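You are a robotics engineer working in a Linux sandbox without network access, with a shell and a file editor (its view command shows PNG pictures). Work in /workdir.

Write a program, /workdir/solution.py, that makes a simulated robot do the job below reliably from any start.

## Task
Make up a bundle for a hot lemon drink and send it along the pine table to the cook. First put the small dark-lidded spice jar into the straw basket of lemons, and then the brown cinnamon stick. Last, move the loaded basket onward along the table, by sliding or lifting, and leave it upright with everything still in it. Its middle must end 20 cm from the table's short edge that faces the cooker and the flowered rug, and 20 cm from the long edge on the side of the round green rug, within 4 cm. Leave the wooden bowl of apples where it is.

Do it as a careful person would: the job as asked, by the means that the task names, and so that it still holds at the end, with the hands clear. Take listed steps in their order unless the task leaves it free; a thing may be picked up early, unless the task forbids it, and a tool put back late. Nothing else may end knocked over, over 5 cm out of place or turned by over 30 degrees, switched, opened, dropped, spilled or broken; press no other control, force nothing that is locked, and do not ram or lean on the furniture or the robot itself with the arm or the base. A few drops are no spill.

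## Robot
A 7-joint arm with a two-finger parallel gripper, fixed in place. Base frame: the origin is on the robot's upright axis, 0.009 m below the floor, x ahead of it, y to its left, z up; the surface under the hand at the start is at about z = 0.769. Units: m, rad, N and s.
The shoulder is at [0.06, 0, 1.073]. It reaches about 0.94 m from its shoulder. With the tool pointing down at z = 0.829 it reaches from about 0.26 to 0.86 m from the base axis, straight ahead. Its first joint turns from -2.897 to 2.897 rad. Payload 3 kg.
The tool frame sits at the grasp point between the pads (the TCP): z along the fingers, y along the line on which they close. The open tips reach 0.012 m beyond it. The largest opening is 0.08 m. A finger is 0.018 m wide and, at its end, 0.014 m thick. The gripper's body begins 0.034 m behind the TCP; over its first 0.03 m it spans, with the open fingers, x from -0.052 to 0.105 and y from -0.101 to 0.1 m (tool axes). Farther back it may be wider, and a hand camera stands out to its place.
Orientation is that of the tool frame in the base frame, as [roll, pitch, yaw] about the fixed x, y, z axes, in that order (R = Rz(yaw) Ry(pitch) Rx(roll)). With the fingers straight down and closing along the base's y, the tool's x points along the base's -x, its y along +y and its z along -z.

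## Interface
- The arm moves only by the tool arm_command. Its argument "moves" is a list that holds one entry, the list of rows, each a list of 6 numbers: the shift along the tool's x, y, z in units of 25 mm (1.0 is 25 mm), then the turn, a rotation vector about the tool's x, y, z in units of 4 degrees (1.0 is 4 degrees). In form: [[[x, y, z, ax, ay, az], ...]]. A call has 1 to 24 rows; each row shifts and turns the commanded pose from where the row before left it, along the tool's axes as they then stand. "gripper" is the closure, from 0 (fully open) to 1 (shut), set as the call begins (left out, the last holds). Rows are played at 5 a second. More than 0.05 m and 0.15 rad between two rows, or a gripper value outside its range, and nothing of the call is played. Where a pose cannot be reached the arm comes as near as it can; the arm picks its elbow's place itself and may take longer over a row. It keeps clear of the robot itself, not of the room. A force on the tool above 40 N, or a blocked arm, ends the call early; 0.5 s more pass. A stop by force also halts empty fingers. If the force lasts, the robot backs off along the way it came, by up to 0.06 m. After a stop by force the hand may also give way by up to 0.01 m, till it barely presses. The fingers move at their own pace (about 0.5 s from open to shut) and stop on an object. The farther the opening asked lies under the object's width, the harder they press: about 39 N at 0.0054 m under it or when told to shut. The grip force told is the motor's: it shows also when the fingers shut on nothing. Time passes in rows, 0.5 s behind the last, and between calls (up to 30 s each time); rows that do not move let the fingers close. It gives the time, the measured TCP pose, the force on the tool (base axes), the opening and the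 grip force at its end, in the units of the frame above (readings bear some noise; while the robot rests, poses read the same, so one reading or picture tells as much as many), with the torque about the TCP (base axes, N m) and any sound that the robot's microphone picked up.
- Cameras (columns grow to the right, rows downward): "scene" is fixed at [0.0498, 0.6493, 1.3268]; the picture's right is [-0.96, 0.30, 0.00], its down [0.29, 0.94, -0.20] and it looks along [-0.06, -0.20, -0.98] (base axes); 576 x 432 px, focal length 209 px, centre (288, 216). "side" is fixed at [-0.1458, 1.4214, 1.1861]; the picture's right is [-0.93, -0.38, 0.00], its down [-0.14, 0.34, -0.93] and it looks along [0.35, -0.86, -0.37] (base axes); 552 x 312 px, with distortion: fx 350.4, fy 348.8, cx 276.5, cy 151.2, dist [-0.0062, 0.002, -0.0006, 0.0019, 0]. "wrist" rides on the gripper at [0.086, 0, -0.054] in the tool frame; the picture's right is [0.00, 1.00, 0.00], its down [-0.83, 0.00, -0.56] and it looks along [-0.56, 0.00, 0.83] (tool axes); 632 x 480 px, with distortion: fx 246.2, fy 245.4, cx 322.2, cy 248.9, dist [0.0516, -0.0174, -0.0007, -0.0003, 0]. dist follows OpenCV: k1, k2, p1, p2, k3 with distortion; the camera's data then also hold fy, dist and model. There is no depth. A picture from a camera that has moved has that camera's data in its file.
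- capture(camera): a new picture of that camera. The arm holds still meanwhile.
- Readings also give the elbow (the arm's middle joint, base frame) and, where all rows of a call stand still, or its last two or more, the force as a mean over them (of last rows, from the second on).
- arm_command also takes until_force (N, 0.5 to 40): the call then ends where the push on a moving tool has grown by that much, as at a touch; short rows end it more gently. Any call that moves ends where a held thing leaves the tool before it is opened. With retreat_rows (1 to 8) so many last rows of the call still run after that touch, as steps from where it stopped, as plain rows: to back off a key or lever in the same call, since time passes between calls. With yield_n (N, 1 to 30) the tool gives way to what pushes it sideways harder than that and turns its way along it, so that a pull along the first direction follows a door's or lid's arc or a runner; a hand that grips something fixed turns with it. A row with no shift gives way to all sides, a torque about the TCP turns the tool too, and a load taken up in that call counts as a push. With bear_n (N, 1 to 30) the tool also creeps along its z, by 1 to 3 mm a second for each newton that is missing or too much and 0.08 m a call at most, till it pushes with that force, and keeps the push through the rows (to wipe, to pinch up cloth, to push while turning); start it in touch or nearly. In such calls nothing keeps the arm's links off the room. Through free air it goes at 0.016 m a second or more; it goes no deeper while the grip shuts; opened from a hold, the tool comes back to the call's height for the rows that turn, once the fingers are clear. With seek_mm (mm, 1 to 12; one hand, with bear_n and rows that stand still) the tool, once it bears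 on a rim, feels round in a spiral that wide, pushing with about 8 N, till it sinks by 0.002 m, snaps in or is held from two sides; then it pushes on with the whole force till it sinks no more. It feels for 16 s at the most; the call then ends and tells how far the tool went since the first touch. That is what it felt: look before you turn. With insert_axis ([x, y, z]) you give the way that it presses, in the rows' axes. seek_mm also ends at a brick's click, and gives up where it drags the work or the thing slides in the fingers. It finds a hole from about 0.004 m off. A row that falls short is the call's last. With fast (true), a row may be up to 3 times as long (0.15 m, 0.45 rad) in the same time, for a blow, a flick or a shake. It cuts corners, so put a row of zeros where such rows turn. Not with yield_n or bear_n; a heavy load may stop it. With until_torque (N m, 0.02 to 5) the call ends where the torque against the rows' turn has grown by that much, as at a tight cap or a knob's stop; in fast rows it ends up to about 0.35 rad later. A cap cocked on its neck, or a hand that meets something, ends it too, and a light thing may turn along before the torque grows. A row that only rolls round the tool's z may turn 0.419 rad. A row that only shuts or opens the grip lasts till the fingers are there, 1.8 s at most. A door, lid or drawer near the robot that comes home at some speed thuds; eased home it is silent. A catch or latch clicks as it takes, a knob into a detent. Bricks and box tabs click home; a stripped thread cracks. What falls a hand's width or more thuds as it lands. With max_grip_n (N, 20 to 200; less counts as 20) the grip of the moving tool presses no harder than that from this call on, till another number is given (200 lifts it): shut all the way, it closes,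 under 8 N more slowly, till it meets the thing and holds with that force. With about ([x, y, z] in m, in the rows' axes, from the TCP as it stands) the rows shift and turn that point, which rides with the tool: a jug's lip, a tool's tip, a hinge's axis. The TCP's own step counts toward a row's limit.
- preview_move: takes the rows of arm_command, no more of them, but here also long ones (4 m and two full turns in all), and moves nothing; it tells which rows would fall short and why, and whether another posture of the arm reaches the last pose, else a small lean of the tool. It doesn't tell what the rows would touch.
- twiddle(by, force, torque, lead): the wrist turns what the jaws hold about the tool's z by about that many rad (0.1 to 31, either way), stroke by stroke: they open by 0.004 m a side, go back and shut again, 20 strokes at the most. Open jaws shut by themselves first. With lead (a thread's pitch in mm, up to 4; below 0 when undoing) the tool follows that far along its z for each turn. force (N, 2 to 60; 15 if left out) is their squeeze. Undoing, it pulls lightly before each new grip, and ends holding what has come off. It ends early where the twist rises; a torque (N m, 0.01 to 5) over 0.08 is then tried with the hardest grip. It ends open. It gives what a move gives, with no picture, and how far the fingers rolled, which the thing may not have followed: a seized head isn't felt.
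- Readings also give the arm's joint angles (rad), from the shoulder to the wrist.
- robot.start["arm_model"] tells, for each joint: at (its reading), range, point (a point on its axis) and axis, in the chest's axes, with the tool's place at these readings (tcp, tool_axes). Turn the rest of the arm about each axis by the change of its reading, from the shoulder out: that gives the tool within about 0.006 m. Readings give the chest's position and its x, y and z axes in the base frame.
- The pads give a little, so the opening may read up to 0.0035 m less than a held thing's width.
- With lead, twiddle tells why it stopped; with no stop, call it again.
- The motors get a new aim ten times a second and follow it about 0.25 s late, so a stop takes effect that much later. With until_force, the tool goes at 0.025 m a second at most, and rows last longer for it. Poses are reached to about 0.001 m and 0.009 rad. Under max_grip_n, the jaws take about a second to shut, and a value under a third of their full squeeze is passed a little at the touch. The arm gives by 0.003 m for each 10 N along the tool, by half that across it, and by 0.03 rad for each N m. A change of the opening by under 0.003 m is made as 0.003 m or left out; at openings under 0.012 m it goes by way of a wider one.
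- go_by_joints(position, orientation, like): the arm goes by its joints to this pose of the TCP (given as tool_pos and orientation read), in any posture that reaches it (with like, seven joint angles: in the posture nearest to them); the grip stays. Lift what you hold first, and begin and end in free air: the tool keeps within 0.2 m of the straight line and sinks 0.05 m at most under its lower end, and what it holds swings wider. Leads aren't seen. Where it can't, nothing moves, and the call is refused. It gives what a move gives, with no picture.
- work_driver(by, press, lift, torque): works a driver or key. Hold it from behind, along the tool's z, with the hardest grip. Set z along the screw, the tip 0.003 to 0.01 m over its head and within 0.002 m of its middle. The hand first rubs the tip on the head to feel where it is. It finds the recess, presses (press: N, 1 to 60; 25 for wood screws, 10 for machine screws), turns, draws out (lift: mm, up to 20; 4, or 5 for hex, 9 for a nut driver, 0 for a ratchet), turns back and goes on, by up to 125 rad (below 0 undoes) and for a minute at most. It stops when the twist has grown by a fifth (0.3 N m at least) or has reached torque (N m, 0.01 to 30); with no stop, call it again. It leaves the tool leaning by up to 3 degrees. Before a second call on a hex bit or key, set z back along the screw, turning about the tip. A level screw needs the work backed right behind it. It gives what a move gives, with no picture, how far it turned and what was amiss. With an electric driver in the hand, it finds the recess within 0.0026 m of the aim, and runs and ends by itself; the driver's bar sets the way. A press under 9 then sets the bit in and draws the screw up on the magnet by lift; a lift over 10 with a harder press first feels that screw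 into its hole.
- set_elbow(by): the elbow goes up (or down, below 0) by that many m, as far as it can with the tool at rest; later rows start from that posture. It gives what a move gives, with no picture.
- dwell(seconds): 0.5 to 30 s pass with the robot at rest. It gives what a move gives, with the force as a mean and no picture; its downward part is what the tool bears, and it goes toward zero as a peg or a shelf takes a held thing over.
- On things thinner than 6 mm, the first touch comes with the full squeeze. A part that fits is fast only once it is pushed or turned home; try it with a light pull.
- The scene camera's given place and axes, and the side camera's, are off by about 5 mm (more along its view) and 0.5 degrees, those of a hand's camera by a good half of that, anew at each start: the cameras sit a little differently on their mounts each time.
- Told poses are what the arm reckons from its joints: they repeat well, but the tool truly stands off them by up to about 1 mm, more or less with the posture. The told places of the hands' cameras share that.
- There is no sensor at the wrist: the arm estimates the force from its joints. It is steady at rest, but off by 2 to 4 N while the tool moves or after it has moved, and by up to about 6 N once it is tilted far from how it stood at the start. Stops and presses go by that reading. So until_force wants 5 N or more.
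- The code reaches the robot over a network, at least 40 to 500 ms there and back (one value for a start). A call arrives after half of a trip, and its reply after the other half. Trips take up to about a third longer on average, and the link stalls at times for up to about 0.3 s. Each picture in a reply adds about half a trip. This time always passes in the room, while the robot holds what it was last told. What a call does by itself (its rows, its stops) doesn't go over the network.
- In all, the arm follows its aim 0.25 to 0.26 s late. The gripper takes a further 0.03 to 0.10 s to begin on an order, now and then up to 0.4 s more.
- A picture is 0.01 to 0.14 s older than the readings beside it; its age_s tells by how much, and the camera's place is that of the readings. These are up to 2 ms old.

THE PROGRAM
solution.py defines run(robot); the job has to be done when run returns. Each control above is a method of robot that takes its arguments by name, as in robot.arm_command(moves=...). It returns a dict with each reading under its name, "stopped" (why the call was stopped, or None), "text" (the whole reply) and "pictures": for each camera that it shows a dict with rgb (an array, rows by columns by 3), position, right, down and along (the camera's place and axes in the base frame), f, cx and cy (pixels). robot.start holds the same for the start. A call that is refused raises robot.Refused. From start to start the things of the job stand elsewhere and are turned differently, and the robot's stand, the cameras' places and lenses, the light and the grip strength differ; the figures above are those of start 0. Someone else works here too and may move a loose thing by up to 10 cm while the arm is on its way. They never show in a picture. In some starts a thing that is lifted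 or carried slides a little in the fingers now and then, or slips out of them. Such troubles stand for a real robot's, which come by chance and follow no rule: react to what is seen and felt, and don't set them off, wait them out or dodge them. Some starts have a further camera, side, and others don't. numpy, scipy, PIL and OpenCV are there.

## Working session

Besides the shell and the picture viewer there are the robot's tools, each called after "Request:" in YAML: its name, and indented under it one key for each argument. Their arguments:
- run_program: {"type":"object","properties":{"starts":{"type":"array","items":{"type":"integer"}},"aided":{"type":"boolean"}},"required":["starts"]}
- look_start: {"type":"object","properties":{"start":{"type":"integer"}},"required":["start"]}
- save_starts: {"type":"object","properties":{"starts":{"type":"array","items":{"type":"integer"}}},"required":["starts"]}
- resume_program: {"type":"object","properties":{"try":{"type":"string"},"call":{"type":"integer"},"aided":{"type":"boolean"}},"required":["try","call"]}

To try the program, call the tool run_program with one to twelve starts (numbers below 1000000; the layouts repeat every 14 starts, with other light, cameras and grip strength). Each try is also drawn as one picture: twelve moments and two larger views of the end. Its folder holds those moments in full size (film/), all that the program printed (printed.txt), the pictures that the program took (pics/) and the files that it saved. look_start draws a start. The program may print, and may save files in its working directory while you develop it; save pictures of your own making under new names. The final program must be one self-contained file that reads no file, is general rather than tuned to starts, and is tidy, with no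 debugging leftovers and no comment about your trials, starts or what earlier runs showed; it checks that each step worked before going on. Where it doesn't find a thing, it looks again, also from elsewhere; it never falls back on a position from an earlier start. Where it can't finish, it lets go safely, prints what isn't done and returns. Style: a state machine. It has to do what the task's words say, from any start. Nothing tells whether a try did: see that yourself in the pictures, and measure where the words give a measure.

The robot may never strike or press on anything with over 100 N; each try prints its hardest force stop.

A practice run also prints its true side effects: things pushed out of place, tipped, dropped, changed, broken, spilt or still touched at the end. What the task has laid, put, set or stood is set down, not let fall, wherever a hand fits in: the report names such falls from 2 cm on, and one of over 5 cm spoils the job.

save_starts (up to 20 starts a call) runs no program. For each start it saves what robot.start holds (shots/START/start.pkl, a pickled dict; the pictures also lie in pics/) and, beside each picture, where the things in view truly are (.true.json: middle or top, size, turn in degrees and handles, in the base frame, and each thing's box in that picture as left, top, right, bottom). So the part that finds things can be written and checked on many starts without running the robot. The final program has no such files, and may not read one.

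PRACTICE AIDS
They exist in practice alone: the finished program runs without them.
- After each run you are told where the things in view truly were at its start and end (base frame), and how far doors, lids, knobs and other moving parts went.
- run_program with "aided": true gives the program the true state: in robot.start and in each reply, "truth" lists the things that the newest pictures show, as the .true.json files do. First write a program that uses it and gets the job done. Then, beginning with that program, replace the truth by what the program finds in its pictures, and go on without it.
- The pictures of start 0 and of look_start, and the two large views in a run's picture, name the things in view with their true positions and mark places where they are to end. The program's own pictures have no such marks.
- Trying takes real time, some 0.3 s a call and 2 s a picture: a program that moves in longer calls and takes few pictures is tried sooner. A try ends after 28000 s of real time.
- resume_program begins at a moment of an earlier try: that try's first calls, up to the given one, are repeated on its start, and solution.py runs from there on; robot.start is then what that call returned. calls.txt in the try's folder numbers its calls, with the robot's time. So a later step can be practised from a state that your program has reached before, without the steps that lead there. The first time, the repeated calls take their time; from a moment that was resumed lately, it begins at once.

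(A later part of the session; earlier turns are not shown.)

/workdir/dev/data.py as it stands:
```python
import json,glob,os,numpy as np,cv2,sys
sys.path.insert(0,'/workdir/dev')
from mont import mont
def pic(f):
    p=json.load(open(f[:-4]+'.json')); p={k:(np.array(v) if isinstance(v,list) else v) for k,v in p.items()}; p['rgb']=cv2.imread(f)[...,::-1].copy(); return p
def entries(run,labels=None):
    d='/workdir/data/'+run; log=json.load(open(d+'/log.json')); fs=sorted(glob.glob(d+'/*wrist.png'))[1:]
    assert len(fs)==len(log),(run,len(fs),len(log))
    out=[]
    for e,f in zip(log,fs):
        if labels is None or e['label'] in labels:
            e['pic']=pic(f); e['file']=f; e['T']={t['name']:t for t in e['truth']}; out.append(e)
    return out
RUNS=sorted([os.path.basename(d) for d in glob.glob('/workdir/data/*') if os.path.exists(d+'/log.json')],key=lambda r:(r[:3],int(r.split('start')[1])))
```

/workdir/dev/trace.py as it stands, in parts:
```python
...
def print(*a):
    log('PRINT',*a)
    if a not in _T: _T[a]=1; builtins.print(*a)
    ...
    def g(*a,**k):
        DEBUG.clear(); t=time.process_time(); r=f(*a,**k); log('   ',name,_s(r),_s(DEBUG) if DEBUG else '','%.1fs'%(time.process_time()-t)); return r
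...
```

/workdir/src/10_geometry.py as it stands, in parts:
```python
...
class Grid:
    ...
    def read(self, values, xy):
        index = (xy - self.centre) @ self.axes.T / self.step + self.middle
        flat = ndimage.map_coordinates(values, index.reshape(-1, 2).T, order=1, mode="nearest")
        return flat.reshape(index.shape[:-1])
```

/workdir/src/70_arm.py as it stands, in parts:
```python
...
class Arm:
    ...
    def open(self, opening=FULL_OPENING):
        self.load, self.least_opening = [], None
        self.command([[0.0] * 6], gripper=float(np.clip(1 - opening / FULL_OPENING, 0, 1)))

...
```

Request:
run_program:
  starts: [120,121,122,123,124,125,126,127]
  aided: true

```text
start 120: the program ran to its end; ended at 212 s after 147 calls; force stops 0; side effects: cloves jar was dropped, not set down; cloves jar was let fall 9 cm into its place; picture: runs/019_start120/film.png
truly, at the start (base frame, m): cloves jar middle [0.351, -0.285, 0.802], turned -174.0 degrees; straw basket middle [0.462, -0.58, 0.784], turned -45.0 degrees; cinnamon quill middle [0.206, -0.243, 0.766], turned -36.0 degrees; pine table top [0.397, -0.276, 0.76], turned -45.0 degrees; lemon middle [0.432, -0.524, 0.789], turned 174.0 degrees; lemon middle [0.401, -0.592, 0.79], turned -114.0 degrees
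truly, at the end (base frame, m): cloves jar middle [0.706, 0.009, 0.807], turned 157.0 degrees; straw basket middle [0.691, 0.001, 0.784], turned -38.0 degrees; cinnamon quill middle [0.649, 0.02, 0.77], turned -135.0 degrees; pine table top [0.397, -0.276, 0.76], turned -45.0 degrees; lemon middle [0.677, 0.071, 0.789], turned 141.0 degrees; lemon middle [0.733, 0.054, 0.79], turned 106.0 degrees; lemon middle [0.635, -0.025, 0.79], turned -95.0 degrees; lemon middle [0.752, -0.016, 0.79], turned 37.0 degrees; lemon middle [0.692, -0.063, 0.792], turned -33.0 degrees; red apple middle [0.622, -0.317, 0.826], turned 95.0 degrees; teak fruit bowl middle [0.626, -0.367, 0.804], turned -45.0 degrees; red apple middle [0.671, -0.388, 0.826], turned -25.0 degrees
STAGED drop jar [ 0.0036 -0.0071] 0.09
STOW_JAR: staged.
The jar and the stick are in the basket, which stands 1.4 cm from the cook's place.

start 121: the program ran to its end; ended at 269 s after 184 calls; force stops 0; side effects: cloves jar was dropped, not set down; cloves jar was let fall 10 cm into its place; picture: runs/019_start121/film.png
truly, at the start (base frame, m): cloves jar middle [0.495, 0.041, 0.809], turned -53.0 degrees; straw basket middle [0.724, -0.013, 0.793], turned 3.0 degrees; cinnamon quill middle [0.38, 0.343, 0.773], turned -81.0 degrees; pine table top [0.455, 0.144, 0.766], turned 3.0 degrees
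truly, at the end (base frame, m): cloves jar middle [0.855, 0.071, 0.788], turned 23.0 degrees; straw basket middle [0.724, -0.013, 0.793], turned 3.0 degrees; cinnamon quill middle [0.38, 0.343, 0.773], turned -81.0 degrees; pine table top [0.455, 0.144, 0.766], turned 3.0 degrees; lemon middle [0.702, 0.045, 0.799], turned 143.0 degrees; lemon middle [0.65, 0.007, 0.798], turned -157.0 degrees; lemon middle [0.792, 0.0, 0.798], turned 82.0 degrees; lemon middle [0.696, -0.074, 0.799], turned -53.0 degrees; lemon middle [0.768, -0.065, 0.801], turned 5.0 degrees; red apple middle [0.68, 0.202, 0.835], turned -87.0 degrees; red apple middle [0.723, 0.271, 0.833], turned 23.0 degrees; teak fruit bowl middle [0.677, 0.252, 0.81], turned 3.0 degrees; red apple middle [0.637, 0.283, 0.833], turned 143.0 degrees
STAGED drop jar [0.0402 0.0384] 0.09
STOW_JAR: staged.
STOW_JAR: the arm fell short of its aim.
STAND_JAR_UP: the hand can't get at the thing.
Stopped, as FIND_JAR was tried too often. Not done: putting the jar into the basket; putting the stick into the basket; moving the basket to the cook.

start 122: the program ran to its end; ended at 182 s after 133 calls; force stops 0; side effects: cloves jar was let fall 4 cm into its place; picture: runs/019_start122/film.png
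truly, at the start (base frame, m): cloves jar middle [0.24, 0.449, 0.808], turned -21.0 degrees; straw basket middle [0.612, 0.462, 0.792], turned 38.0 degrees; cinnamon quill middle [0.226, 0.38, 0.771], turned -144.0 degrees; pine table top [0.302, 0.431, 0.766], turned 38.0 degrees; lemon middle [0.55, 0.437, 0.797], turned -103.0 degrees; lemon middle [0.617, 0.396, 0.798], turned -31.0 degrees; lemon middle [0.569, 0.512, 0.798], turned -175.0 degrees; red apple middle [0.45, 0.61, 0.834], turned -52.0 degrees; lemon middle [0.677, 0.446, 0.8], turned 41.0 degrees; lemon middle [0.646, 0.518, 0.798], turned 113.0 degrees; red apple middle [0.369, 0.651, 0.833], turned 178.0 degrees; teak fruit bowl middle [0.419, 0.649, 0.81], turned 38.0 degrees; red apple middle [0.445, 0.691, 0.833], turned 58.0 degrees
truly, at the end (base frame, m): cloves jar middle [0.07, 0.766, 0.813], turned -53.0 degrees; straw basket middle [0.073, 0.768, 0.792], turned 37.0 degrees; cinnamon quill middle [0.104, 0.719, 0.776], turned -121.0 degrees; pine table top [0.302, 0.431, 0.766], turned 38.0 degrees; lemon middle [0.009, 0.745, 0.797], turned -103.0 degrees; lemon middle [0.063, 0.702, 0.798], turned -52.0 degrees; lemon middle [0.029, 0.82, 0.798], turned -175.0 degrees; lemon middle [0.14, 0.763, 0.8], turned 53.0 degrees; lemon middle [0.106, 0.825, 0.798], turned 113.0 degrees; red apple middle [0.369, 0.651, 0.833], turned 178.0 degrees; teak fruit bowl middle [0.419, 0.649, 0.81], turned 38.0 degrees; red apple middle [0.445, 0.691, 0.833], turned 58.0 degrees
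STAGED drop jar [ 0.0024 -0.0057] 0.05
STOW_JAR: staged.
The jar and the stick are in the basket, which stands 0.4 cm from the cook's place.

start 123: the program ran to its end; ended at 226 s after 170 calls; force stops 0; side effects: cloves jar was dropped, not set down; cloves jar was let fall 9 cm into its place; picture: runs/019_start123/film.png
truly, at the start (base frame, m): cloves jar middle [0.618, 0.285, 0.803], turned -69.0 degrees; straw basket middle [0.579, 0.548, 0.786], turned 48.0 degrees; cinnamon quill middle [0.323, 0.311, 0.767], turned -44.0 degrees; pine table top [0.28, 0.463, 0.76], turned 48.0 degrees; lemon middle [0.524, 0.513, 0.791], turned -93.0 degrees; lemon middle [0.596, 0.485, 0.792], turned -21.0 degrees; red apple middle [0.394, 0.665, 0.829], turned -42.0 degrees; lemon middle [0.529, 0.589, 0.792], turned -165.0 degrees; red apple middle [0.307, 0.691, 0.827], turned -172.0 degrees; lemon middle [0.645, 0.543, 0.794], turned 51.0 degrees; teak fruit bowl middle [0.357, 0.698, 0.805], turned 48.0 degrees
truly, at the end (base frame, m): cloves jar middle [-0.012, 0.773, 0.808], turned -35.0 degrees; straw basket middle [-0.009, 0.756, 0.786], turned 63.0 degrees; cinnamon quill middle [-0.022, 0.706, 0.771], turned -27.0 degrees; pine table top [0.28, 0.463, 0.76], turned 48.0 degrees; lemon middle [-0.07, 0.729, 0.791], turned -109.0 degrees; lemon middle [-0.068, 0.789, 0.792], turned -150.0 degrees; lemon middle [0.027, 0.703, 0.792], turned 3.0 degrees; lemon middle [0.056, 0.77, 0.794], turned 66.0 degrees; lemon middle [-0.002, 0.822, 0.792], turned 138.0 degrees; red apple middle [0.307, 0.691, 0.827], turned -172.0 degrees; teak fruit bowl middle [0.357, 0.698, 0.805], turned 48.0 degrees; red apple middle [0.375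, 0.744, 0.827], turned 68.0 degrees
STAGED drop jar [-0.0064 -0.0043] 0.09
STOW_JAR: staged.
The jar and the stick are in the basket, which stands 0.5 cm from the cook's place.

start 124: the program ran to its end; ended at 232 s after 171 calls; force stops 0; side effects: cloves jar was dropped, not set down; cloves jar was let fall 11 cm into its place; picture: runs/019_start124/film.png
truly, at the start (base frame, m): cloves jar middle [0.461, -0.083, 0.808], turned -23.0 degrees; straw basket middle [0.745, 0.065, 0.791], turned 6.0 degrees; cinnamon quill middle [0.488, 0.159, 0.772], turned 130.0 degrees; pine table top [0.466, 0.203, 0.766], turned 6.0 degrees; red apple middle [0.639, 0.354, 0.832], turned 146.0 degrees; red apple middle [0.687, 0.276, 0.834], turned -84.0 degrees; teak fruit bowl middle [0.681, 0.325, 0.81], turned 6.0 degrees; red apple middle [0.726, 0.347, 0.832], turned 26.0 degrees; lemon middle [0.681, 0.076, 0.796], turned -135.0 degrees; lemon middle [0.735, 0.127, 0.797], turned 153.0 degrees
truly, at the end (base frame, m): cloves jar middle [0.395, 0.583, 0.792], turned -56.0 degrees; straw basket middle [0.43, 0.604, 0.791], turned 15.0 degrees; cinnamon quill middle [0.482, 0.599, 0.777], turned -68.0 degrees; pine table top [0.466, 0.203, 0.766], turned 6.0 degrees; lemon middle [0.365, 0.637, 0.796], turned -174.0 degrees; lemon middle [0.413, 0.668, 0.797], turned 161.0 degrees; lemon middle [0.417, 0.533, 0.796], turned -31.0 degrees; lemon middle [0.474, 0.651, 0.796], turned 94.0 degrees; lemon middle [0.485, 0.559, 0.798], turned 15.0 degrees; red apple middle [0.639, 0.354, 0.832], turned 146.0 degrees; teak fruit bowl middle [0.681, 0.325, 0.81], turned 6.0 degrees; red apple middle [0.726, 0.347, 0.832], turned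 26.0 degrees
STAGED drop jar [ 0.0186 -0.0337] 0.09
STOW_JAR: staged.
STAND_JAR_UP: the hand can't get at the thing.
SLIDE_BASKET: no place on the rim is free and in reach.
The jar and the stick are in the basket, which stands 1.7 cm from the cook's place.

start 125: the program ran to its end; ended at 225 s after 139 calls; force stops 0; side effects: cloves jar was dropped, not set down; cloves jar was let fall 9 cm into its place; picture: runs/019_start125/film.png
truly, at the start (base frame, m): cloves jar middle [0.226, 0.445, 0.811], turned 48.0 degrees; straw basket middle [0.62, 0.519, 0.794], turned 45.0 degrees; cinnamon quill middle [0.479, 0.375, 0.775], turned 129.0 degrees; pine table top [0.315, 0.454, 0.769], turned 45.0 degrees; red apple middle [0.357, 0.679, 0.836], turned -175.0 degrees; teak fruit bowl middle [0.408, 0.683, 0.813], turned 45.0 degrees; red apple middle [0.443, 0.648, 0.838], turned -45.0 degrees
truly, at the end (base frame, m): cloves jar middle [0.463, 0.513, 0.811], turned 83.0 degrees; straw basket middle [0.619, 0.517, 0.794], turned 43.0 degrees; cinnamon quill middle [0.479, 0.375, 0.775], turned 129.0 degrees; pine table top [0.315, 0.454, 0.769], turned 45.0 degrees; red apple middle [0.357, 0.679, 0.836], turned -175.0 degrees
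STAGED drop jar [-0.0594  0.0379] 0.09
STOW_JAR: staged.
Stopped, as the jar is nowhere to be seen. Not done: putting the jar into the basket; putting the stick into the basket; moving the basket to the cook.

start 126: the program ran to its end; ended at 298 s after 236 calls; force stops 0; side effects: cloves jar was dropped, not set down; cloves jar was let fall 10 cm into its place; picture: runs/019_start126/film.png
truly, at the start (base frame, m): cloves jar middle [0.349, 0.284, 0.812], turned 106.0 degrees; straw basket middle [0.554, 0.555, 0.796], turned 45.0 degrees; cinnamon quill middle [0.038, 0.572, 0.775], turned -116.0 degrees; pine table top [0.25, 0.489, 0.769], turned 45.0 degrees; red apple middle [0.29, 0.714, 0.836], turned -175.0 degrees; red apple middle [0.376, 0.683, 0.838], turned -45.0 degrees
truly, at the end (base frame, m): cloves jar middle [-0.005, 0.786, 0.796], turned 38.0 degrees; straw basket middle [-0.024, 0.798, 0.796], turned 45.0 degrees; cinnamon quill middle [-0.077, 0.797, 0.78], turned -59.0 degrees; pine table top [0.25, 0.489, 0.769], turned 45.0 degrees; lemon middle [0.053, 0.801, 0.803], turned 76.0 degrees; lemon middle [-0.027, 0.725, 0.801], turned -50.0 degrees; lemon middle [-0.08, 0.76, 0.801], turned -97.0 degrees; lemon middle [0.002, 0.859, 0.801], turned 120.0 degrees; lemon middle [-0.075, 0.853, 0.802], turned -159.0 degrees; red apple middle [0.29, 0.714, 0.836], turned -175.0 degrees
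STAGED drop jar [-0.0231  0.019 ] 0.05
STOW_JAR: staged.
STAND_JAR_UP: the hand can't get at the thing.
Stopped, as the stick is nowhere to be seen. Not done: putting the stick into the basket.

start 127: the program ran to its end; ended at 279 s after 186 calls; force stops 0; side effects: cloves jar was dropped, not set down; cloves jar was let fall 9 cm into its place; picture: runs/019_start127/film.png
truly, at the start (base frame, m): cloves jar middle [0.409, 0.405, 0.797], turned 40.0 degrees; straw basket middle [0.596, 0.534, 0.781], turned 45.0 degrees; cinnamon quill middle [0.164, 0.495, 0.761], turned 131.0 degrees; pine table top [0.292, 0.47, 0.755], turned 45.0 degrees
truly, at the end (base frame, m): cloves jar middle [0.034, 0.762, 0.796], turned 53.0 degrees; straw basket middle [0.024, 0.766, 0.781], turned 52.0 degrees; cinnamon quill middle [0.004, 0.716, 0.766], turned -169.0 degrees; pine table top [0.292, 0.47, 0.755], turned 45.0 degrees; lemon middle [-0.045, 0.747, 0.786], turned -116.0 degrees; lemon middle [-0.03, 0.808, 0.787], turned -161.0 degrees; lemon middle [0.06, 0.698, 0.786], turned -10.0 degrees; lemon middle [0.043, 0.828, 0.786], turned 128.0 degrees; lemon middle [0.101, 0.771, 0.788], turned 75.0 degrees; red apple middle [0.334, 0.695, 0.822], turned -175.0 degrees; teak fruit bowl middle [0.385, 0.699, 0.799], turned 45.0 degrees; red apple middle [0.406, 0.744, 0.822], turned 65.0 degrees
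STAGED drop jar [-0.0262  0.0255] 0.09
STOW_JAR: staged.
STAND_JAR_UP: the hand can't get at the thing.
The jar and the stick are in the basket, which stands 1.1 cm from the cook's place.
```

```bash
cd /workdir && python dev/sum.py 019; grep -v "^      #.*Pose" runs/019_start125/out.txt | cut -c1-220 | sed -n '/STAGED/,$p' | head -30; ls runs/019_start125/pics | head -80 | tr '\n' ' '; cat dev/show.py
```

```text
019_start120 SG.R.R.jJjJ>!.kK>.B. dz [-3.0, -2.0] goal(-3,-7) basket(-17,-5) turn 7 bowl(0,0) clov foot 4 t0 cinn foot 4 t0 down ['0.0006']
019_start121 SG.R.jJ>!.jJ>!.jU!.jU!.jU!.jU!.jU!.jU!.jU!.jU!.jU!.jU!.j dz [-1.0, -1.5] goal(-1,-7) basket(231,-580) turn 0 bowl(0,0) clov foot -9 t90 cinn foot 0 t0 down []
019_start122 SG.R.jJjJ>!.kK>.B. dz [-3.0, -1.5] goal(-7,-3) basket(-2,-2) turn -1 bowl(0,0) clov foot 5 t0 cinn foot 5 t0 down ['0.0091']
019_start123 SG.R.R.jJ>!.kK>.B.B.B. dz [-1.0, -4.5] goal(-6,-4) basket(-5,2) turn 15 bowl(0,0) clov foot 5 t0 cinn foot 5 t0 down ['0.0046']
019_start124 SG.R.R.jJ>!.jU!.jU!.kK>>.B.B!. dz [-1.0, -2.0] goal(-10,-9) basket(-23,-6) turn 9 bowl(0,0) clov foot 3 t90 cinn foot 4 t0 down ['0.0369', '0.0107']
019_start125 SG.R.R.jJ>!.j dz [0.0, -2.0] goal(-4,-11) basket(231,-579) turn -2 bowl(-1,1) clov foot 0 t180 cinn foot 0 t0 down []
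019_start126 SG.R.R.jJ>!.jU!.jU!.kK>>>.kB.k dz [-2.0, 0.0] goal(-3,2) basket(-4,3) turn 0 bowl(0,0) clov foot -2 t90 cinn foot 5 t180 down ['0.0408', '0.0403', '0.0354']
019_start127 SG.R.R.jJjJ>!.jU!.jU!.kK>.B.B. dz [-2.0, -2.0] goal(1,-11) basket(-9,-10) turn 7 bowl(0,0) clov foot 4 t68 cinn foot 5 t0 down ['0.0142']
PRINT STAGED drop jar [-0.0594  0.0379] 0.09
PRINT STOW_JAR: staged.
STATE RECOVER 138.1
STATE TAKE_STOCK 139.9
      #80 PIC 25 [('clov', [0.463, 0.513, 0.811], 83.0, 180), ('stra', [0.619, 0.517, 0.794], 43.0, 0), ('cinn', [0.479, 0.375, 0.775], 129.0, 0)]
      #82 PIC 26 [('clov', [0.463, 0.513, 0.811], 83.0, 180), ('stra', [0.619, 0.517, 0.794], 43.0, 0), ('cinn', [0.479, 0.375, 0.775], 129.0, 0)]
    find_jar None  0.0s
    find_basket Dish([0.6189 0.5136] r0.116) [0.8014] 0.2s
    find_jar None  0.0s
    plan_jar [[0.6049 0.5156], 0.002144]  0.5s
STATE FIND_JAR 144.8
      #84 PIC 27 [('clov', [0.463, 0.513, 0.811], 83.0, 180), ('stra', [0.619, 0.517, 0.794], 43.0, 0), ('cinn', [0.479, 0.375, 0.775], 129.0, 0)]
      #86 PIC 28 [('clov', [0.463, 0.513, 0.811], 83.0, 180), ('stra', [0.619, 0.517, 0.794], 43.0, 0), ('cinn', [0.479, 0.375, 0.775], 129.0, 0)]
    find_jar None  0.0s
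      #88 PIC 29 [('clov', [0.463, 0.513, 0.811], 83.0, 180), ('stra', [0.619, 0.517, 0.794], 43.0, 0), ('cinn', [0.479, 0.375, 0.775], 129.0, 0)]
      #90 PIC 30 [('clov', [0.463, 0.513, 0.811], 83.0, 180), ('stra', [0.619, 0.517, 0.794], 43.0, 0), ('cinn', [0.479, 0.375, 0.775], 129.0, 0)]
    find_jar None  0.0s
      #92 PIC 31 [('clov', [0.463, 0.513, 0.811], 83.0, 180), ('stra', [0.619, 0.517, 0.794], 43.0, 0), ('cinn', [0.479, 0.375, 0.775], 129.0, 0)]
      #94 PIC 32 [('clov', [0.463, 0.513, 0.811], 83.0, 180), ('stra', [0.619, 0.517, 0.794], 43.0, 0), ('cinn', [0.479, 0.375, 0.775], 129.0, 0)]
    find_jar None  0.0s
      #96 PIC 33 [('clov', [0.463, 0.513, 0.811], 83.0, 180), ('stra', [0.619, 0.517, 0.794], 43.0, 0), ('cinn', [0.479, 0.375, 0.775], 129.0, 0)]
      #98 PIC 34 [('clov', [0.463, 0.513, 0.811], 83.0, 180), ('stra', [0.619, 0.517, 0.794], 43.0, 0), ('cinn', [0.479, 0.375, 0.775], 129.0, 0)]
    find_jar None  0.0s
      #100 PIC 35 [('clov', [0.463, 0.513, 0.811], 83.0, 180), ('stra', [0.619, 0.517, 0.794], 43.0, 0), ('cinn', [0.479, 0.375, 0.775], 129.0, 0)]
      #102 PIC 36 [('clov', [0.463, 0.513, 0.811], 83.0, 180), ('stra', [0.619, 0.517, 0.794], 43.0, 0), ('cinn', [0.479, 0.375, 0.775], 129.0, 0)]
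    find_jar None  0.0s
      #104 PIC 37 [('clov', [0.463, 0.513, 0.811], 83.0, 180), ('stra', [0.619, 0.517, 0.794], 43.0, 0), ('cinn', [0.479, 0.375, 0.775], 129.0, 0)]
      #106 PIC 38 [('clov', [0.463, 0.513, 0.811], 83.0, 180), ('stra', [0.619, 0.517, 0.794], 43.0, 0), ('cinn', [0.479, 0.375, 0.775], 129.0, 0)]
    find_jar None  0.0s
      #108 PIC 39 [('clov', [0.463, 0.513, 0.811], 83.0, 180), ('stra', [0.619, 0.517, 0.794], 43.0, 0), ('cinn', [0.479, 0.375, 0.775], 129.0, 0)]
000_scene.json 000_scene.png 000_side.json 000_side.png 000_wrist.json 000_wrist.png 004_wrist.json 004_wrist.png 006_wrist.json 006_wrist.png 009_wrist.json 009_wrist.png 012_wrist.json 012_wrist.png 014_wrist.json 014_wrist.png 017_wrist.json 017_wrist.png 019_wrist.json 019_wrist.png 022_wrist.json 022_wrist.png 024_wrist.json 024_wrist.png 030_wrist.json 030_wrist.png 032_wrist.json 032_wrist.png 035_wrist.json 035_wrist.png 039_wrist.json 039_wrist.png 041_wrist.json 041_wrist.png 044_wrist.json 044_wrist.png 046_wrist.json 046_wrist.png 051_wrist.json 051_wrist.png 060_wrist.json 060_wrist.png 063_wrist.json 063_wrist.png 068_wrist.json 068_wrist.png 077_wrist.json 077_wrist.png 079_wrist.json 079_wrist.png 082_wrist.json 082_wrist.png 084_wrist.json 084_wrist.png 087_wrist.json 087_wrist.png 101_wrist.json 101_wrist.png 103_wrist.json 103_wrist.png 106_wrist.json 106_wrist.png 108_wrist.json 108_wrist.png 110_wrist.json 110_wrist.png 112_wrist.json 112_wrist.png 115_wrist.json 115_wrist.png 117_wrist.json 117_wrist.png 119_wrist.json 119_wrist.png 121_wrist.json 121_wrist.png 124_wrist.json 124_wrist.png 126_wrist.json 126_wrist.png import sys,cv2,numpy as np
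sys.path.insert(0,'/workdir/dev')
from mont import mont
out,cols,w,h=sys.argv[1],int(sys.argv[2]),int(sys.argv[3]),int(sys.argv[4])
cv2.imwrite(out,mont([('/'.join(f.split('/')[-3::2]).replace('.png',''),cv2.imread(f)) for f in sys.argv[5:]],cols,w,h))
```

```bash
cd /workdir && python dev/show.py /tmp/a.png 2 632 480 runs/019_start125/pics/106_wrist.png runs/019_start125/pics/108_wrist.png $(ls runs/019_start121/pics/*wrist.png | tail -1) $(ls runs/019_start124/pics/*wrist.png | tail -1); grep -v "^      #.*Pose" runs/019_start126/out.txt | cut -c1-200 | sed -n '/STATE STOW_STICK/,$p' | head -80
```

```text
STATE STOW_STICK 139.6
    plan_stick Pose([0.4631 0.5464 0.7895] y32 tw-67 l0) [-0.01152] 0.4s
      #114 PIC 39 [('clov', [0.574, 0.542, 0.796], 39.0, 90), ('stra', [0.554, 0.555, 0.796], 45.0, 0), ('cinn', [0.484, 0.56, 0.869], 122.0, 0)]
    find_basket Dish([0.556  0.5534] r0.124) [0.5779] 0.2s
    set_down 0.0408  0.0s
      #120 PIC 40 [('clov', [0.574, 0.542, 0.796], 39.0, 90), ('stra', [0.554, 0.555, 0.796], 45.0, 0), ('cinn', [0.586, 0.535, 0.959], 138.0, 0)]
      #122 PIC 41 [('clov', [0.574, 0.542, 0.796], 39.0, 90), ('stra', [0.554, 0.555, 0.796], 45.0, 0), ('cinn', [0.532, 0.583, 0.958], 138.0, 0)]
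    find_jar Rod([0.569  0.535  0.8067] h-45 t86 L0.085)  0.3s
    find_basket Dish([0.5574 0.5557] r0.124) [0.7164] 0.3s
    find_jar Rod([0.569  0.535  0.8067] h-45 t86 L0.085)  0.3s
STATE STOW_STICK 157.8
    plan_stick Pose([0.4654 0.5517 0.7895] y32 tw-67 l0) [-0.01025] 0.4s
      #125 PIC 42 [('clov', [0.574, 0.542, 0.796], 39.0, 90), ('stra', [0.554, 0.555, 0.796], 45.0, 0), ('cinn', [0.485, 0.566, 0.869], 122.0, 1)]
    find_basket Dish([0.5565 0.5538] r0.125) [0.5686] 0.2s
    set_down 0.0403  0.0s
      #131 PIC 43 [('clov', [0.574, 0.542, 0.796], 39.0, 90), ('stra', [0.554, 0.555, 0.796], 45.0, 0), ('cinn', [0.587, 0.536, 0.958], 137.0, 1)]
      #133 PIC 44 [('clov', [0.574, 0.542, 0.796], 39.0, 90), ('stra', [0.554, 0.555, 0.796], 45.0, 0), ('cinn', [0.533, 0.583, 0.959], 138.0, 1)]
    find_jar Rod([0.5699 0.5344 0.8057] h-45 t86 L0.085)  0.3s
    find_basket Dish([0.5582 0.5541] r0.124) [0.708] 0.2s
    find_jar Rod([0.5699 0.5344 0.8057] h-45 t86 L0.085)  0.3s
STATE STOW_STICK 172.9
    plan_stick Pose([0.4682 0.5561 0.7895] y32 tw-67 l0) [-0.009447] 0.3s
      #136 PIC 45 [('clov', [0.574, 0.542, 0.796], 39.0, 90), ('stra', [0.554, 0.555, 0.796], 45.0, 0), ('cinn', [0.488, 0.569, 0.869], 122.0, 1)]
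    find_basket Dish([0.5565 0.5539] r0.125) [0.5588] 0.2s
    set_down 0.0354  0.0s
STATE TAKE_STOCK 188.4
      #147 PIC 46 [('clov', [0.574, 0.542, 0.796], 39.0, 90), ('stra', [0.554, 0.555, 0.796], 45.0, 0), ('cinn', [0.502, 0.553, 0.78], -60.0, 180)]
      #149 PIC 47 [('clov', [0.574, 0.542, 0.796], 39.0, 90), ('stra', [0.554, 0.555, 0.796], 45.0, 0), ('cinn', [0.502, 0.553, 0.78], -60.0, 180)]
    find_jar Rod([0.5699 0.5351 0.8056] h-45 t86 L0.085)  0.3s
    find_basket Dish([0.557  0.5553] r0.124) [0.7652] 0.3s
    find_jar Rod([0.5699 0.5351 0.8056] h-45 t86 L0.085)  0.3s
    find_stick None [[], [], [0.1434], [0.2214]] 0.3s
STATE FIND_STICK 193.0
      #151 PIC 48 [('clov', [0.574, 0.542, 0.796], 39.0, 90), ('stra', [0.554, 0.555, 0.796], 45.0, 0), ('cinn', [0.502, 0.553, 0.78], -60.0, 180)]
      #153 PIC 49 [('clov', [0.574, 0.542, 0.796], 39.0, 90), ('stra', [0.554, 0.555, 0.796], 45.0, 0), ('cinn', [0.502, 0.553, 0.78], -60.0, 180)]
    find_stick Rod([0.4874 0.5451 0.802 ] h33 t90 L0.083) [[], [], [0.1558], [0.2651]] 0.4s
STATE SLIDE_BASKET 196.5
      #155 PIC 50 [('clov', [0.574, 0.542, 0.796], 39.0, 90), ('stra', [0.554, 0.555, 0.796], 45.0, 0), ('cinn', [0.502, 0.553, 0.78], -60.0, 180)]
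      #157 PIC 51 [('clov', [0.574, 0.542, 0.796], 39.0, 90), ('stra', [0.554, 0.555, 0.796], 45.0, 0), ('cinn', [0.502, 0.553, 0.78], -60.0, 180)]
    find_bowl Dish([0.3404 0.7184] r0.140) [0.6095] 0.1s
    reaches True  0.0s
      #161 PIC 52 [('clov', [0.574, 0.542, 0.796], 39.0, 90), ('stra', [0.554, 0.555, 0.796], 45.0, 0), ('cinn', [0.502, 0.553, 0.78], -60.0, 180)]
    find_basket Dish([0.5569 0.5594] r0.125) [0.41] 0.2s
STATE TAKE_STOCK 232.6
      #177 PIC 53 [('clov', [-0.005, 0.786, 0.796], 38.0, 90), ('stra', [-0.024, 0.798, 0.796], 45.0, 0), ('cinn', [-0.077, 0.797, 0.78], -59.0, 180)]
      #179 PIC 54 [('clov', [-0.005, 0.786, 0.796], 38.0, 90), ('stra', [-0.024, 0.798, 0.796], 45.0, 0), ('cinn', [-0.077, 0.797, 0.78], -59.0, 180)]
    find_jar Rod([-0.0091  0.7813  0.8135] h-45 t103 L0.085)  0.3s
    find_basket Dish([-0.0256  0.7993] r0.125) [0.791] 0.3s
    find_jar Rod([-0.0091  0.7813  0.8135] h-45 t103 L0.085)  0.3s
    find_stick None [[], [], [0.1217], [0.1304]] 0.3s
STATE FIND_STICK 238.4
      #181 PIC 55 [('clov', [-0.005, 0.786, 0.796], 38.0, 90), ('stra', [-0.024, 0.798, 0.796], 45.0, 0), ('cinn', [-0.077, 0.797, 0.78], -59.0, 180)]
      #183 PIC 56 [('clov', [-0.005, 0.786, 0.796], 38.0, 90), ('stra', [-0.024, 0.798, 0.796], 45.0, 0), ('cinn', [-0.077, 0.797, 0.78], -59.0, 180)]
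    find_stick None [[], [], [0.1293], [0.1444]] 0.3s
      #185 PIC 57 [('clov', [-0.005, 0.786, 0.796], 38.0, 90), ('stra', [-0.024, 0.798, 0.796], 45.0, 0), ('cinn', [-0.077, 0.797, 0.78], -59.0, 180)]
      #187 PIC 58 [('clov', [-0.005, 0.786, 0.796], 38.0, 90), ('stra', [-0.024, 0.798, 0.796], 45.0, 0), ('cinn', [-0.077, 0.797, 0.78], -59.0, 180)]
    find_stick None [[], [], [0.1249], [0.1267]] 0.3s
      #189 PIC 59 [('clov', [-0.005, 0.786, 0.796], 38.0, 90), ('stra', [-0.024, 0.798, 0.796], 45.0, 0), ('cinn', [-0.077, 0.797, 0.78], -59.0, 180)]
      #191 PIC 60 [('clov', [-0.005, 0.786, 0.796], 38.0, 90), ('stra', [-0.024, 0.798, 0.796], 45.0, 0), ('cinn', [-0.077, 0.797, 0.78], -59.0, 180)]
    find_stick None [[0, 0], [0, 0], [], []] 0.5s
      #193 PIC 61 [('clov', [-0.005, 0.786, 0.796], 38.0, 90), ('stra', [-0.024, 0.798, 0.796], 45.0, 0), ('cinn', [-0.077, 0.797, 0.78], -59.0, 180)]
      #195 PIC 62 [('clov', [-0.005, 0.786, 0.796], 38.0, 90), ('stra', [-0.024, 0.798, 0.796], 45.0, 0), ('cinn', [-0.077, 0.797, 0.78], -59.0, 180)]
    find_stick None [[0, 0], [0, 0], [0.08454], [0.1293]] 0.6s
      #197 PIC 63 [('clov', [-0.005, 0.786, 0.796], 38.0, 90), ('stra', [-0.024, 0.798, 0.796], 45.0, 0), ('cinn', [-0.077, 0.797, 0.78], -59.0, 180)]
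      #199 PIC 64 [('clov', [-0.005, 0.786, 0.796], 38.0, 90), ('stra', [-0.024, 0.798, 0.796], 45.0, 0), ('cinn', [-0.077, 0.797, 0.78], -59.0, 180)]
    find_stick None [[0.05221, 0.02893], [0.05327], [0.1608], [0.1441]] 0.5s
      #201 PIC 65 [('clov', [-0.005, 0.786, 0.796], 38.0, 90), ('stra', [-0.024, 0.798, 0.796], 45.0, 0), ('cinn', [-0.077, 0.797, 0.78], -59.0, 180)]
      #203 PIC 66 [('clov', [-0.005, 0.786, 0.796], 38.0, 90), ('stra', [-0.024, 0.798, 0.796], 45.0, 0), ('cinn', [-0.077, 0.797, 0.78], -59.0, 180)]
    find_stick None [[], [], [0.1298], [0.1472]] 0.3s
      #205 PIC 67 [('clov', [-0.005, 0.786, 0.796], 38.0, 90), ('stra', [-0.024, 0.798, 0.796], 45.0, 0), ('cinn', [-0.077, 0.797, 0.78], -59.0, 180)]
      #207 PIC 68 [('clov', [-0.005, 0.786, 0.796], 38.0, 90), ('stra', [-0.024, 0.798, 0.796], 45.0, 0), ('cinn', [-0.077, 0.797, 0.78], -59.0, 180)]
    find_stick None [[], [], [0.1177], [0.1292]] 0.3s
      #209 PIC 69 [('clov', [-0.005, 0.786, 0.796], 38.0, 90), ('stra', [-0.024, 0.798, 0.796], 45.0, 0), ('cinn', [-0.077, 0.797, 0.78], -59.0, 180)]
      #211 PIC 70 [('clov', [-0.005, 0.786, 0.796], 38.0, 90), ('stra', [-0.024, 0.798, 0.796], 45.0, 0), ('cinn', [-0.077, 0.797, 0.78], -59.0, 180)]
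    find_stick None [[], [], [0.1282], [0.1427]] 0.3s
      #213 PIC 71 [('clov', [-0.005, 0.786, 0.796], 38.0, 90), ('stra', [-0.024, 0.798, 0.796], 45.0, 0), ('cinn', [-0.077, 0.797, 0.78], -59.0, 180)]
      #215 PIC 72 [('clov', [-0.005, 0.786, 0.796], 38.0, 90), ('stra', [-0.024, 0.798, 0.796], 45.0, 0), ('cinn', [-0.077, 0.797, 0.78], -59.0, 180)]
    find_stick None [[], [], [0.145], [0.1795]] 0.3s
      #217 PIC 73 [('clov', [-0.005, 0.786, 0.796], 38.0, 90), ('stra', [-0.024, 0.798, 0.796], 45.0, 0), ('cinn', [-0.077, 0.797, 0.78], -59.0, 180)]
      #219 PIC 74 [('clov', [-0.005, 0.786, 0.796], 38.0, 90), ('stra', [-0.024, 0.798, 0.796], 45.0, 0), ('cinn', [-0.077, 0.797, 0.78], -59.0, 180)]
```

View /tmp/a.png

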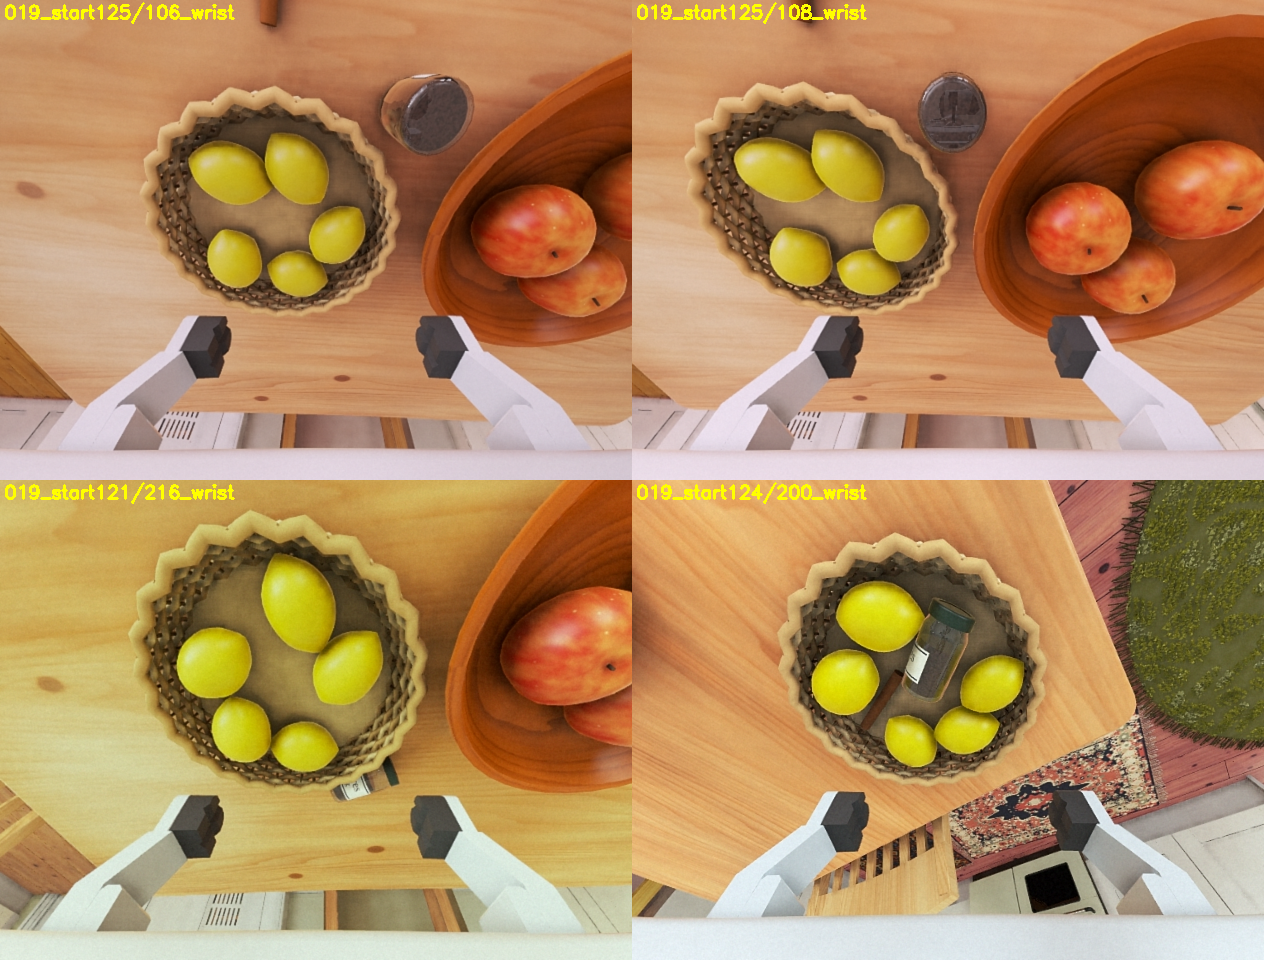

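```bash
cd /workdir && cat > dev/slips.py <<'E'
import sys,glob,re,numpy as np
for d in sorted(glob.glob('/workdir/runs/0*')):
    try: L=open(d+'/out.txt').read().split('\n')
    except: continue
    b=None; st=None; g=None
    for i,l in enumerate(L):
        m=re.match(r'STATE (\w+)',l)
        if m: st=m.group(1)
        m=re.search(r"'stra', \[([^\]]+)\]",l)
        if m: b=np.array(m.group(1).split(','),float)
        m=re.search(r'Pose\(\[([^\]]+)\]',l)
        if m and l.strip().startswith('#'):
            p=np.array(m.group(1).split(),float)
            if "'gripper': 1.0, 'max" in l: g=p; rows=0; continue
            if 'left the tool' in l:
                r=int(re.search(r'in row (\d+)',l).group(1))
                print(d.split('/')[-1],st,'from basket %.3f'%np.linalg.norm(p[:2]-b[:2]),'from grasp %.3f up %.3f'%(np.linalg.norm(p[:2]-g[:2]),p[2]-g[2]))
E
python dev/slips.py; for r in runs/01[348]_*; do echo -n "$(basename $r) "; grep "find_stick" $r/out.txt | grep -o "\[[0-9.]*\], \[[0-9.]*\]\] [0-9.]*s" | tail -3 | cut -d' ' -f1,2| tr '\n' ' '; echo; done
```

```text
010_start0 STOW_STICK from basket 0.252 from grasp 0.248 up 0.144
010_start0 STOW_STICK from basket 0.288 from grasp 0.001 up 0.059
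011_start0 STOW_STICK from basket 0.246 from grasp 0.299 up 0.144
012_start10 STOW_STICK from basket 0.320 from grasp 0.070 up 0.144
012_start10 STOW_STICK from basket 0.150 from grasp 0.217 up 0.144
012_start5 STOW_JAR from basket 0.282 from grasp 0.001 up 0.093
013_start5 STOW_STICK from basket 0.353 from grasp 0.139 up 0.144
013_start5 STOW_STICK from basket 0.214 from grasp 0.189 up 0.145
018_start109 STOW_JAR from basket 0.117 from grasp 0.149 up 0.094
018_start109 STOW_JAR from basket 0.322 from grasp 0.000 up 0.086
018_start109 STAND_JAR_UP from basket 0.229 from grasp 0.001 up 0.046
018_start109 STAND_JAR_UP from basket 0.253 from grasp 0.000 up 0.092
018_start119 STOW_JAR from basket 0.337 from grasp 0.001 up 0.074
018_start119 STOW_STICK from basket 0.241 from grasp 0.258 up 0.144
018_start119 STOW_STICK from basket 0.318 from grasp 0.000 up 0.045
013_start19 [0.3202], [0.3053]] [0.3763], [0.3279]] 
013_start2 [0.3584], [0.3624]] [0.3562], [0.3656]] [0.3746], [0.3679]] 
013_start21 [0.3972], [0.3966]] [0.4155], [0.4076]] [0.4141], [0.422]] 
013_start26 [0.2627], [0.2826]] [0.2918], [0.2753]] 
013_start27 [0.3119], [0.3234]] [0.3206], [0.3157]] 
013_start33 [0.3153], [0.332]] [0.3733], [0.3424]] 
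013_start35 [0.3118], [0.3036]] [0.3368], [0.315]] [0.3484], [0.3195]] 
013_start41 [0.3626], [0.3642]] [0.3685], [0.3605]] 
013_start47 [0.4766], [0.494]] [0.4827], [0.4804]] 
013_start5 [0.2926], [0.2922]] [0.2941], [0.2913]] 
014_start100 [0.3323], [0.3369]] [0.3301], [0.3374]] [0.334], [0.3328]] 
014_start101 [0.3758], [0.3764]] [0.4028], [0.396]] [0.3969], [0.3872]] 
014_start102 [0.3385], [0.1411]] [0.2486], [0.3307]] 
014_start103 [0.3605], [0.3528]] [0.4011], [0.3784]] 
014_start104 [0.3992], [0.4083]] [0.4072], [0.4137]] [0.4084], [0.3999]] 
014_start105 [0.3855], [0.3978]] [0.3871], [0.3879]] [0.3916], [0.3916]] 
014_start106 [0.4428], [0.446]] [0.4406], [0.4276]] 
014_start107 [0.3601], [0.3658]] [0.363], [0.3656]] 
014_start108 [0.4357], [0.4513]] [0.4465], [0.4445]] 
014_start109 [0.3991], [0.4033]] [0.4035], [0.4037]] [0.3986], [0.4017]] 
014_start110 [0.3326], [0.339]] [0.3372], [0.3405]] 
014_start111 [0.326], [0.3236]] [0.3249], [0.3275]] 
018_start100 [0.3212], [0.3252]] [0.335], [0.3205]] [0.3401], [0.3263]] 
018_start101 [0.3782], [0.3899]] [0.3908], [0.3896]] 
018_start106 [0.4384], [0.4384]] [0.4424], [0.4316]] 
018_start109 [0.4003], [0.3971]] [0.3916], [0.3915]] [0.3967], [0.3729]] 
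018_start112 [0.3389], [0.3485]] [0.3629], [0.3555]] 
018_start113 [0.3227], [0.3278]] [0.3183], [0.3179]] 
018_start114 [0.3366], [0.3349]] [0.3404], [0.3358]] [0.3508], [0.3407]] 
018_start115 [0.325], [0.326]] [0.3278], [0.3261]] 
018_start118 [0.3137], [0.09776]] [0.2973], [0.3447]] 
018_start119 [0.328], [0.326]] [0.335], [0.3217]] 
```

```bash
cd /workdir && cat dev/ds.py; cat dev/lib.py; cat dev/ts5.py | head -50; cat dev/tr.py | head -40
```

```text
from lib import *
import re
def run_entries(d):
    log=json.load(open(d+'/log.json')); fs=sorted(glob.glob(d+'/pics/*wrist.png') or glob.glob(d+'/*wrist.png'),key=lambda f:int(os.path.basename(f).split('_')[0]))[1:]
    if len(fs)!=len(log): return []
    T={}
    for e in log[::-1]:
        for t in e['truth']: T[t['name']]=t
    for e,f in zip(log,fs):
        e['file']=f; e['pic']=pic(f); T=dict(T,**{t['name']:t for t in e['truth']}); e['T']=T; e['names']={t['name'] for t in e['seen']}
    m=find_mount([view_of(e) for e in log[:3]])
    for e in log:
        e['m']=m; T=e['T']; tt=e['table']=true_table(T); tt.near-=.004; tt.ends=[tt.ends[0]+.006,tt.ends[1]-.006]
        e['bowl']=Dish(tt.point(.399,tt.ends[1]-.505),tt.z,.137,.096,BOWL_RIM,BOWL_TOP)
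        b=T['straw basket']; e['basket']=Dish(np.array(b['centre'][:2]),tt.z,.118,.097,RIM_HEIGHT,LEMON_TOP)
        j=T['cloves jar']; e['jar']=Rod(np.array(j['centre']),UP,JAR_LENGTH,JAR_RADIUS if j['tilt']<10 else .05)
    return log
DIRS=sorted(glob.glob('/workdir/data/*'))+[d for d in sorted(glob.glob('/workdir/runs/*')) if os.path.exists(d+'/log.json') and int(d.split('/')[-1][:3])>5]
import sys,glob; sys.path.insert(0,'/workdir/dev')
from data import *
DEBUG=[]
for _f in sorted(glob.glob('/workdir/src/*.py')): exec(compile(open(_f).read(),_f,'exec'))
np.set_printoptions(precision=1,suppress=True,linewidth=200)
def pose_of(e): return Pose.from_reading(dict(tool_pos=e['p'],orientation=e['o']))
def view_of(e,m=None): return View(e['pic'],pose_of(e),e['opening'],m or Mount())
def calib(r): return find_mount([view_of(e) for e in entries(r,['sweep'])])
def true_table(T):
    t=T['pine table']; a=np.radians(t['yaw']); c=np.array(t['top'][:2])
    return Table(t['top'][2],a,c@unit(a)-.171,[c@left_of(unit(a))-.61,c@left_of(unit(a))+.609])
from ds import *
E=run_entries('/workdir/runs/'+sys.argv[1]); np.set_printoptions(precision=2); ims=[]
for i in sys.argv[2:]:
    e=E[int(i)]; v=view_of(e,e['m']); t=e['T']['cinnamon quill']; z=t['centre'][2]
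    g=Grid(t['centre'],.15,.002); rgb,ok=v.flatten(g,z); ok&=e['table'].margin(g.xy)>0
    G=Grid(t['centre'],.07,.0005); rgb2=v.flatten(G,z)[0]; im=np.clip(rgb2,0,255).astype(np.uint8)
    for s,mid,a in ridges(brownness(rgb),ok,g,.03,.1)[:2]:
        q,rod=fit_stick(v,mid,a,z); print(i,'%.2f'%s,(mid-t['centre'][:2])*1e3,np.degrees(a).round(),'%.2f'%q,(rod.centre-t['centre'][:2])*1e3,rod.span,t['size']); im[(abs(rod.distance(at(G.xy,z)))<.0003)&(np.indices(im.shape[:2]).sum(0)%4==0)]=[0,0,255]
    ims+=[(i,im)]+[('',np.dstack([cv2.normalize(f(rgb2),None,0,255,cv2.NORM_MINMAX)]*3).astype(np.uint8)) for f in(redness,lightness,blueness)]
cv2.imwrite('tmp/a.png',mont(ims,4,250,250)[...,::-1])
from ds import *
E=run_entries('/workdir/runs/012_start5'); e=E[-1]; tt=e['table']; V=[view_of(x,e['m']) for x in E[-2:]]
jar=find_jar(V,tt); b=find_basket(V,tt,jar); bowl=e['bowl']; bowl.radius=.138; bowl.foot=.069
rng=np.random.default_rng(0); ims=[]
for kind in('stick','jar'):
    im=np.full((500,700,3),255,np.uint8); px=lambda p:(int(350-(p-(b.centre+bowl.centre)/2)@tt.along*900),int(480-tt.inset(p)*900)); n=Counter()
    for d in(b,bowl): cv2.circle(im,px(d.centre),int(d.radius*900),(0,0,0))
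    while sum(n.values())<160:
        c=tt.point(rng.uniform(.15,.42),bowl.centre@tt.along+rng.uniform(-.45,.2)); r,L=(.006,.082) if kind=='stick' else (.022,.085)
        rod=Rod(at(c,tt.z+r),at(unit(rng.uniform(0,6.3)),0),L,r); pts=np.array([rod.from_end(x) for x in np.linspace(0,L,5)]); gap=min(d.distance(pts).min() for d in(b,bowl))
        if gap<r or gap>.09 or length(c-b.centre)<.11: continue
        k=0 if ranked(stick_grasps(rod,tt) if kind=='stick' else fallen_jar_grasps(rod),[bowl,b]) else 1 if ranked(rake_poses(rod,tt,[bowl,b]),[bowl,b]) else 2
        n[k]+=1; cv2.line(im,px(pts[0,:2]),px(pts[-1,:2]),[(0,170,0),(255,120,0),(0,0,255)][k],1+(k==2))
    print(kind,n); ims.append(im)
side=cv2.imread('start0/pics/000_side.png'); cv2.imwrite('tmp/a.png',np.hstack(ims))
```

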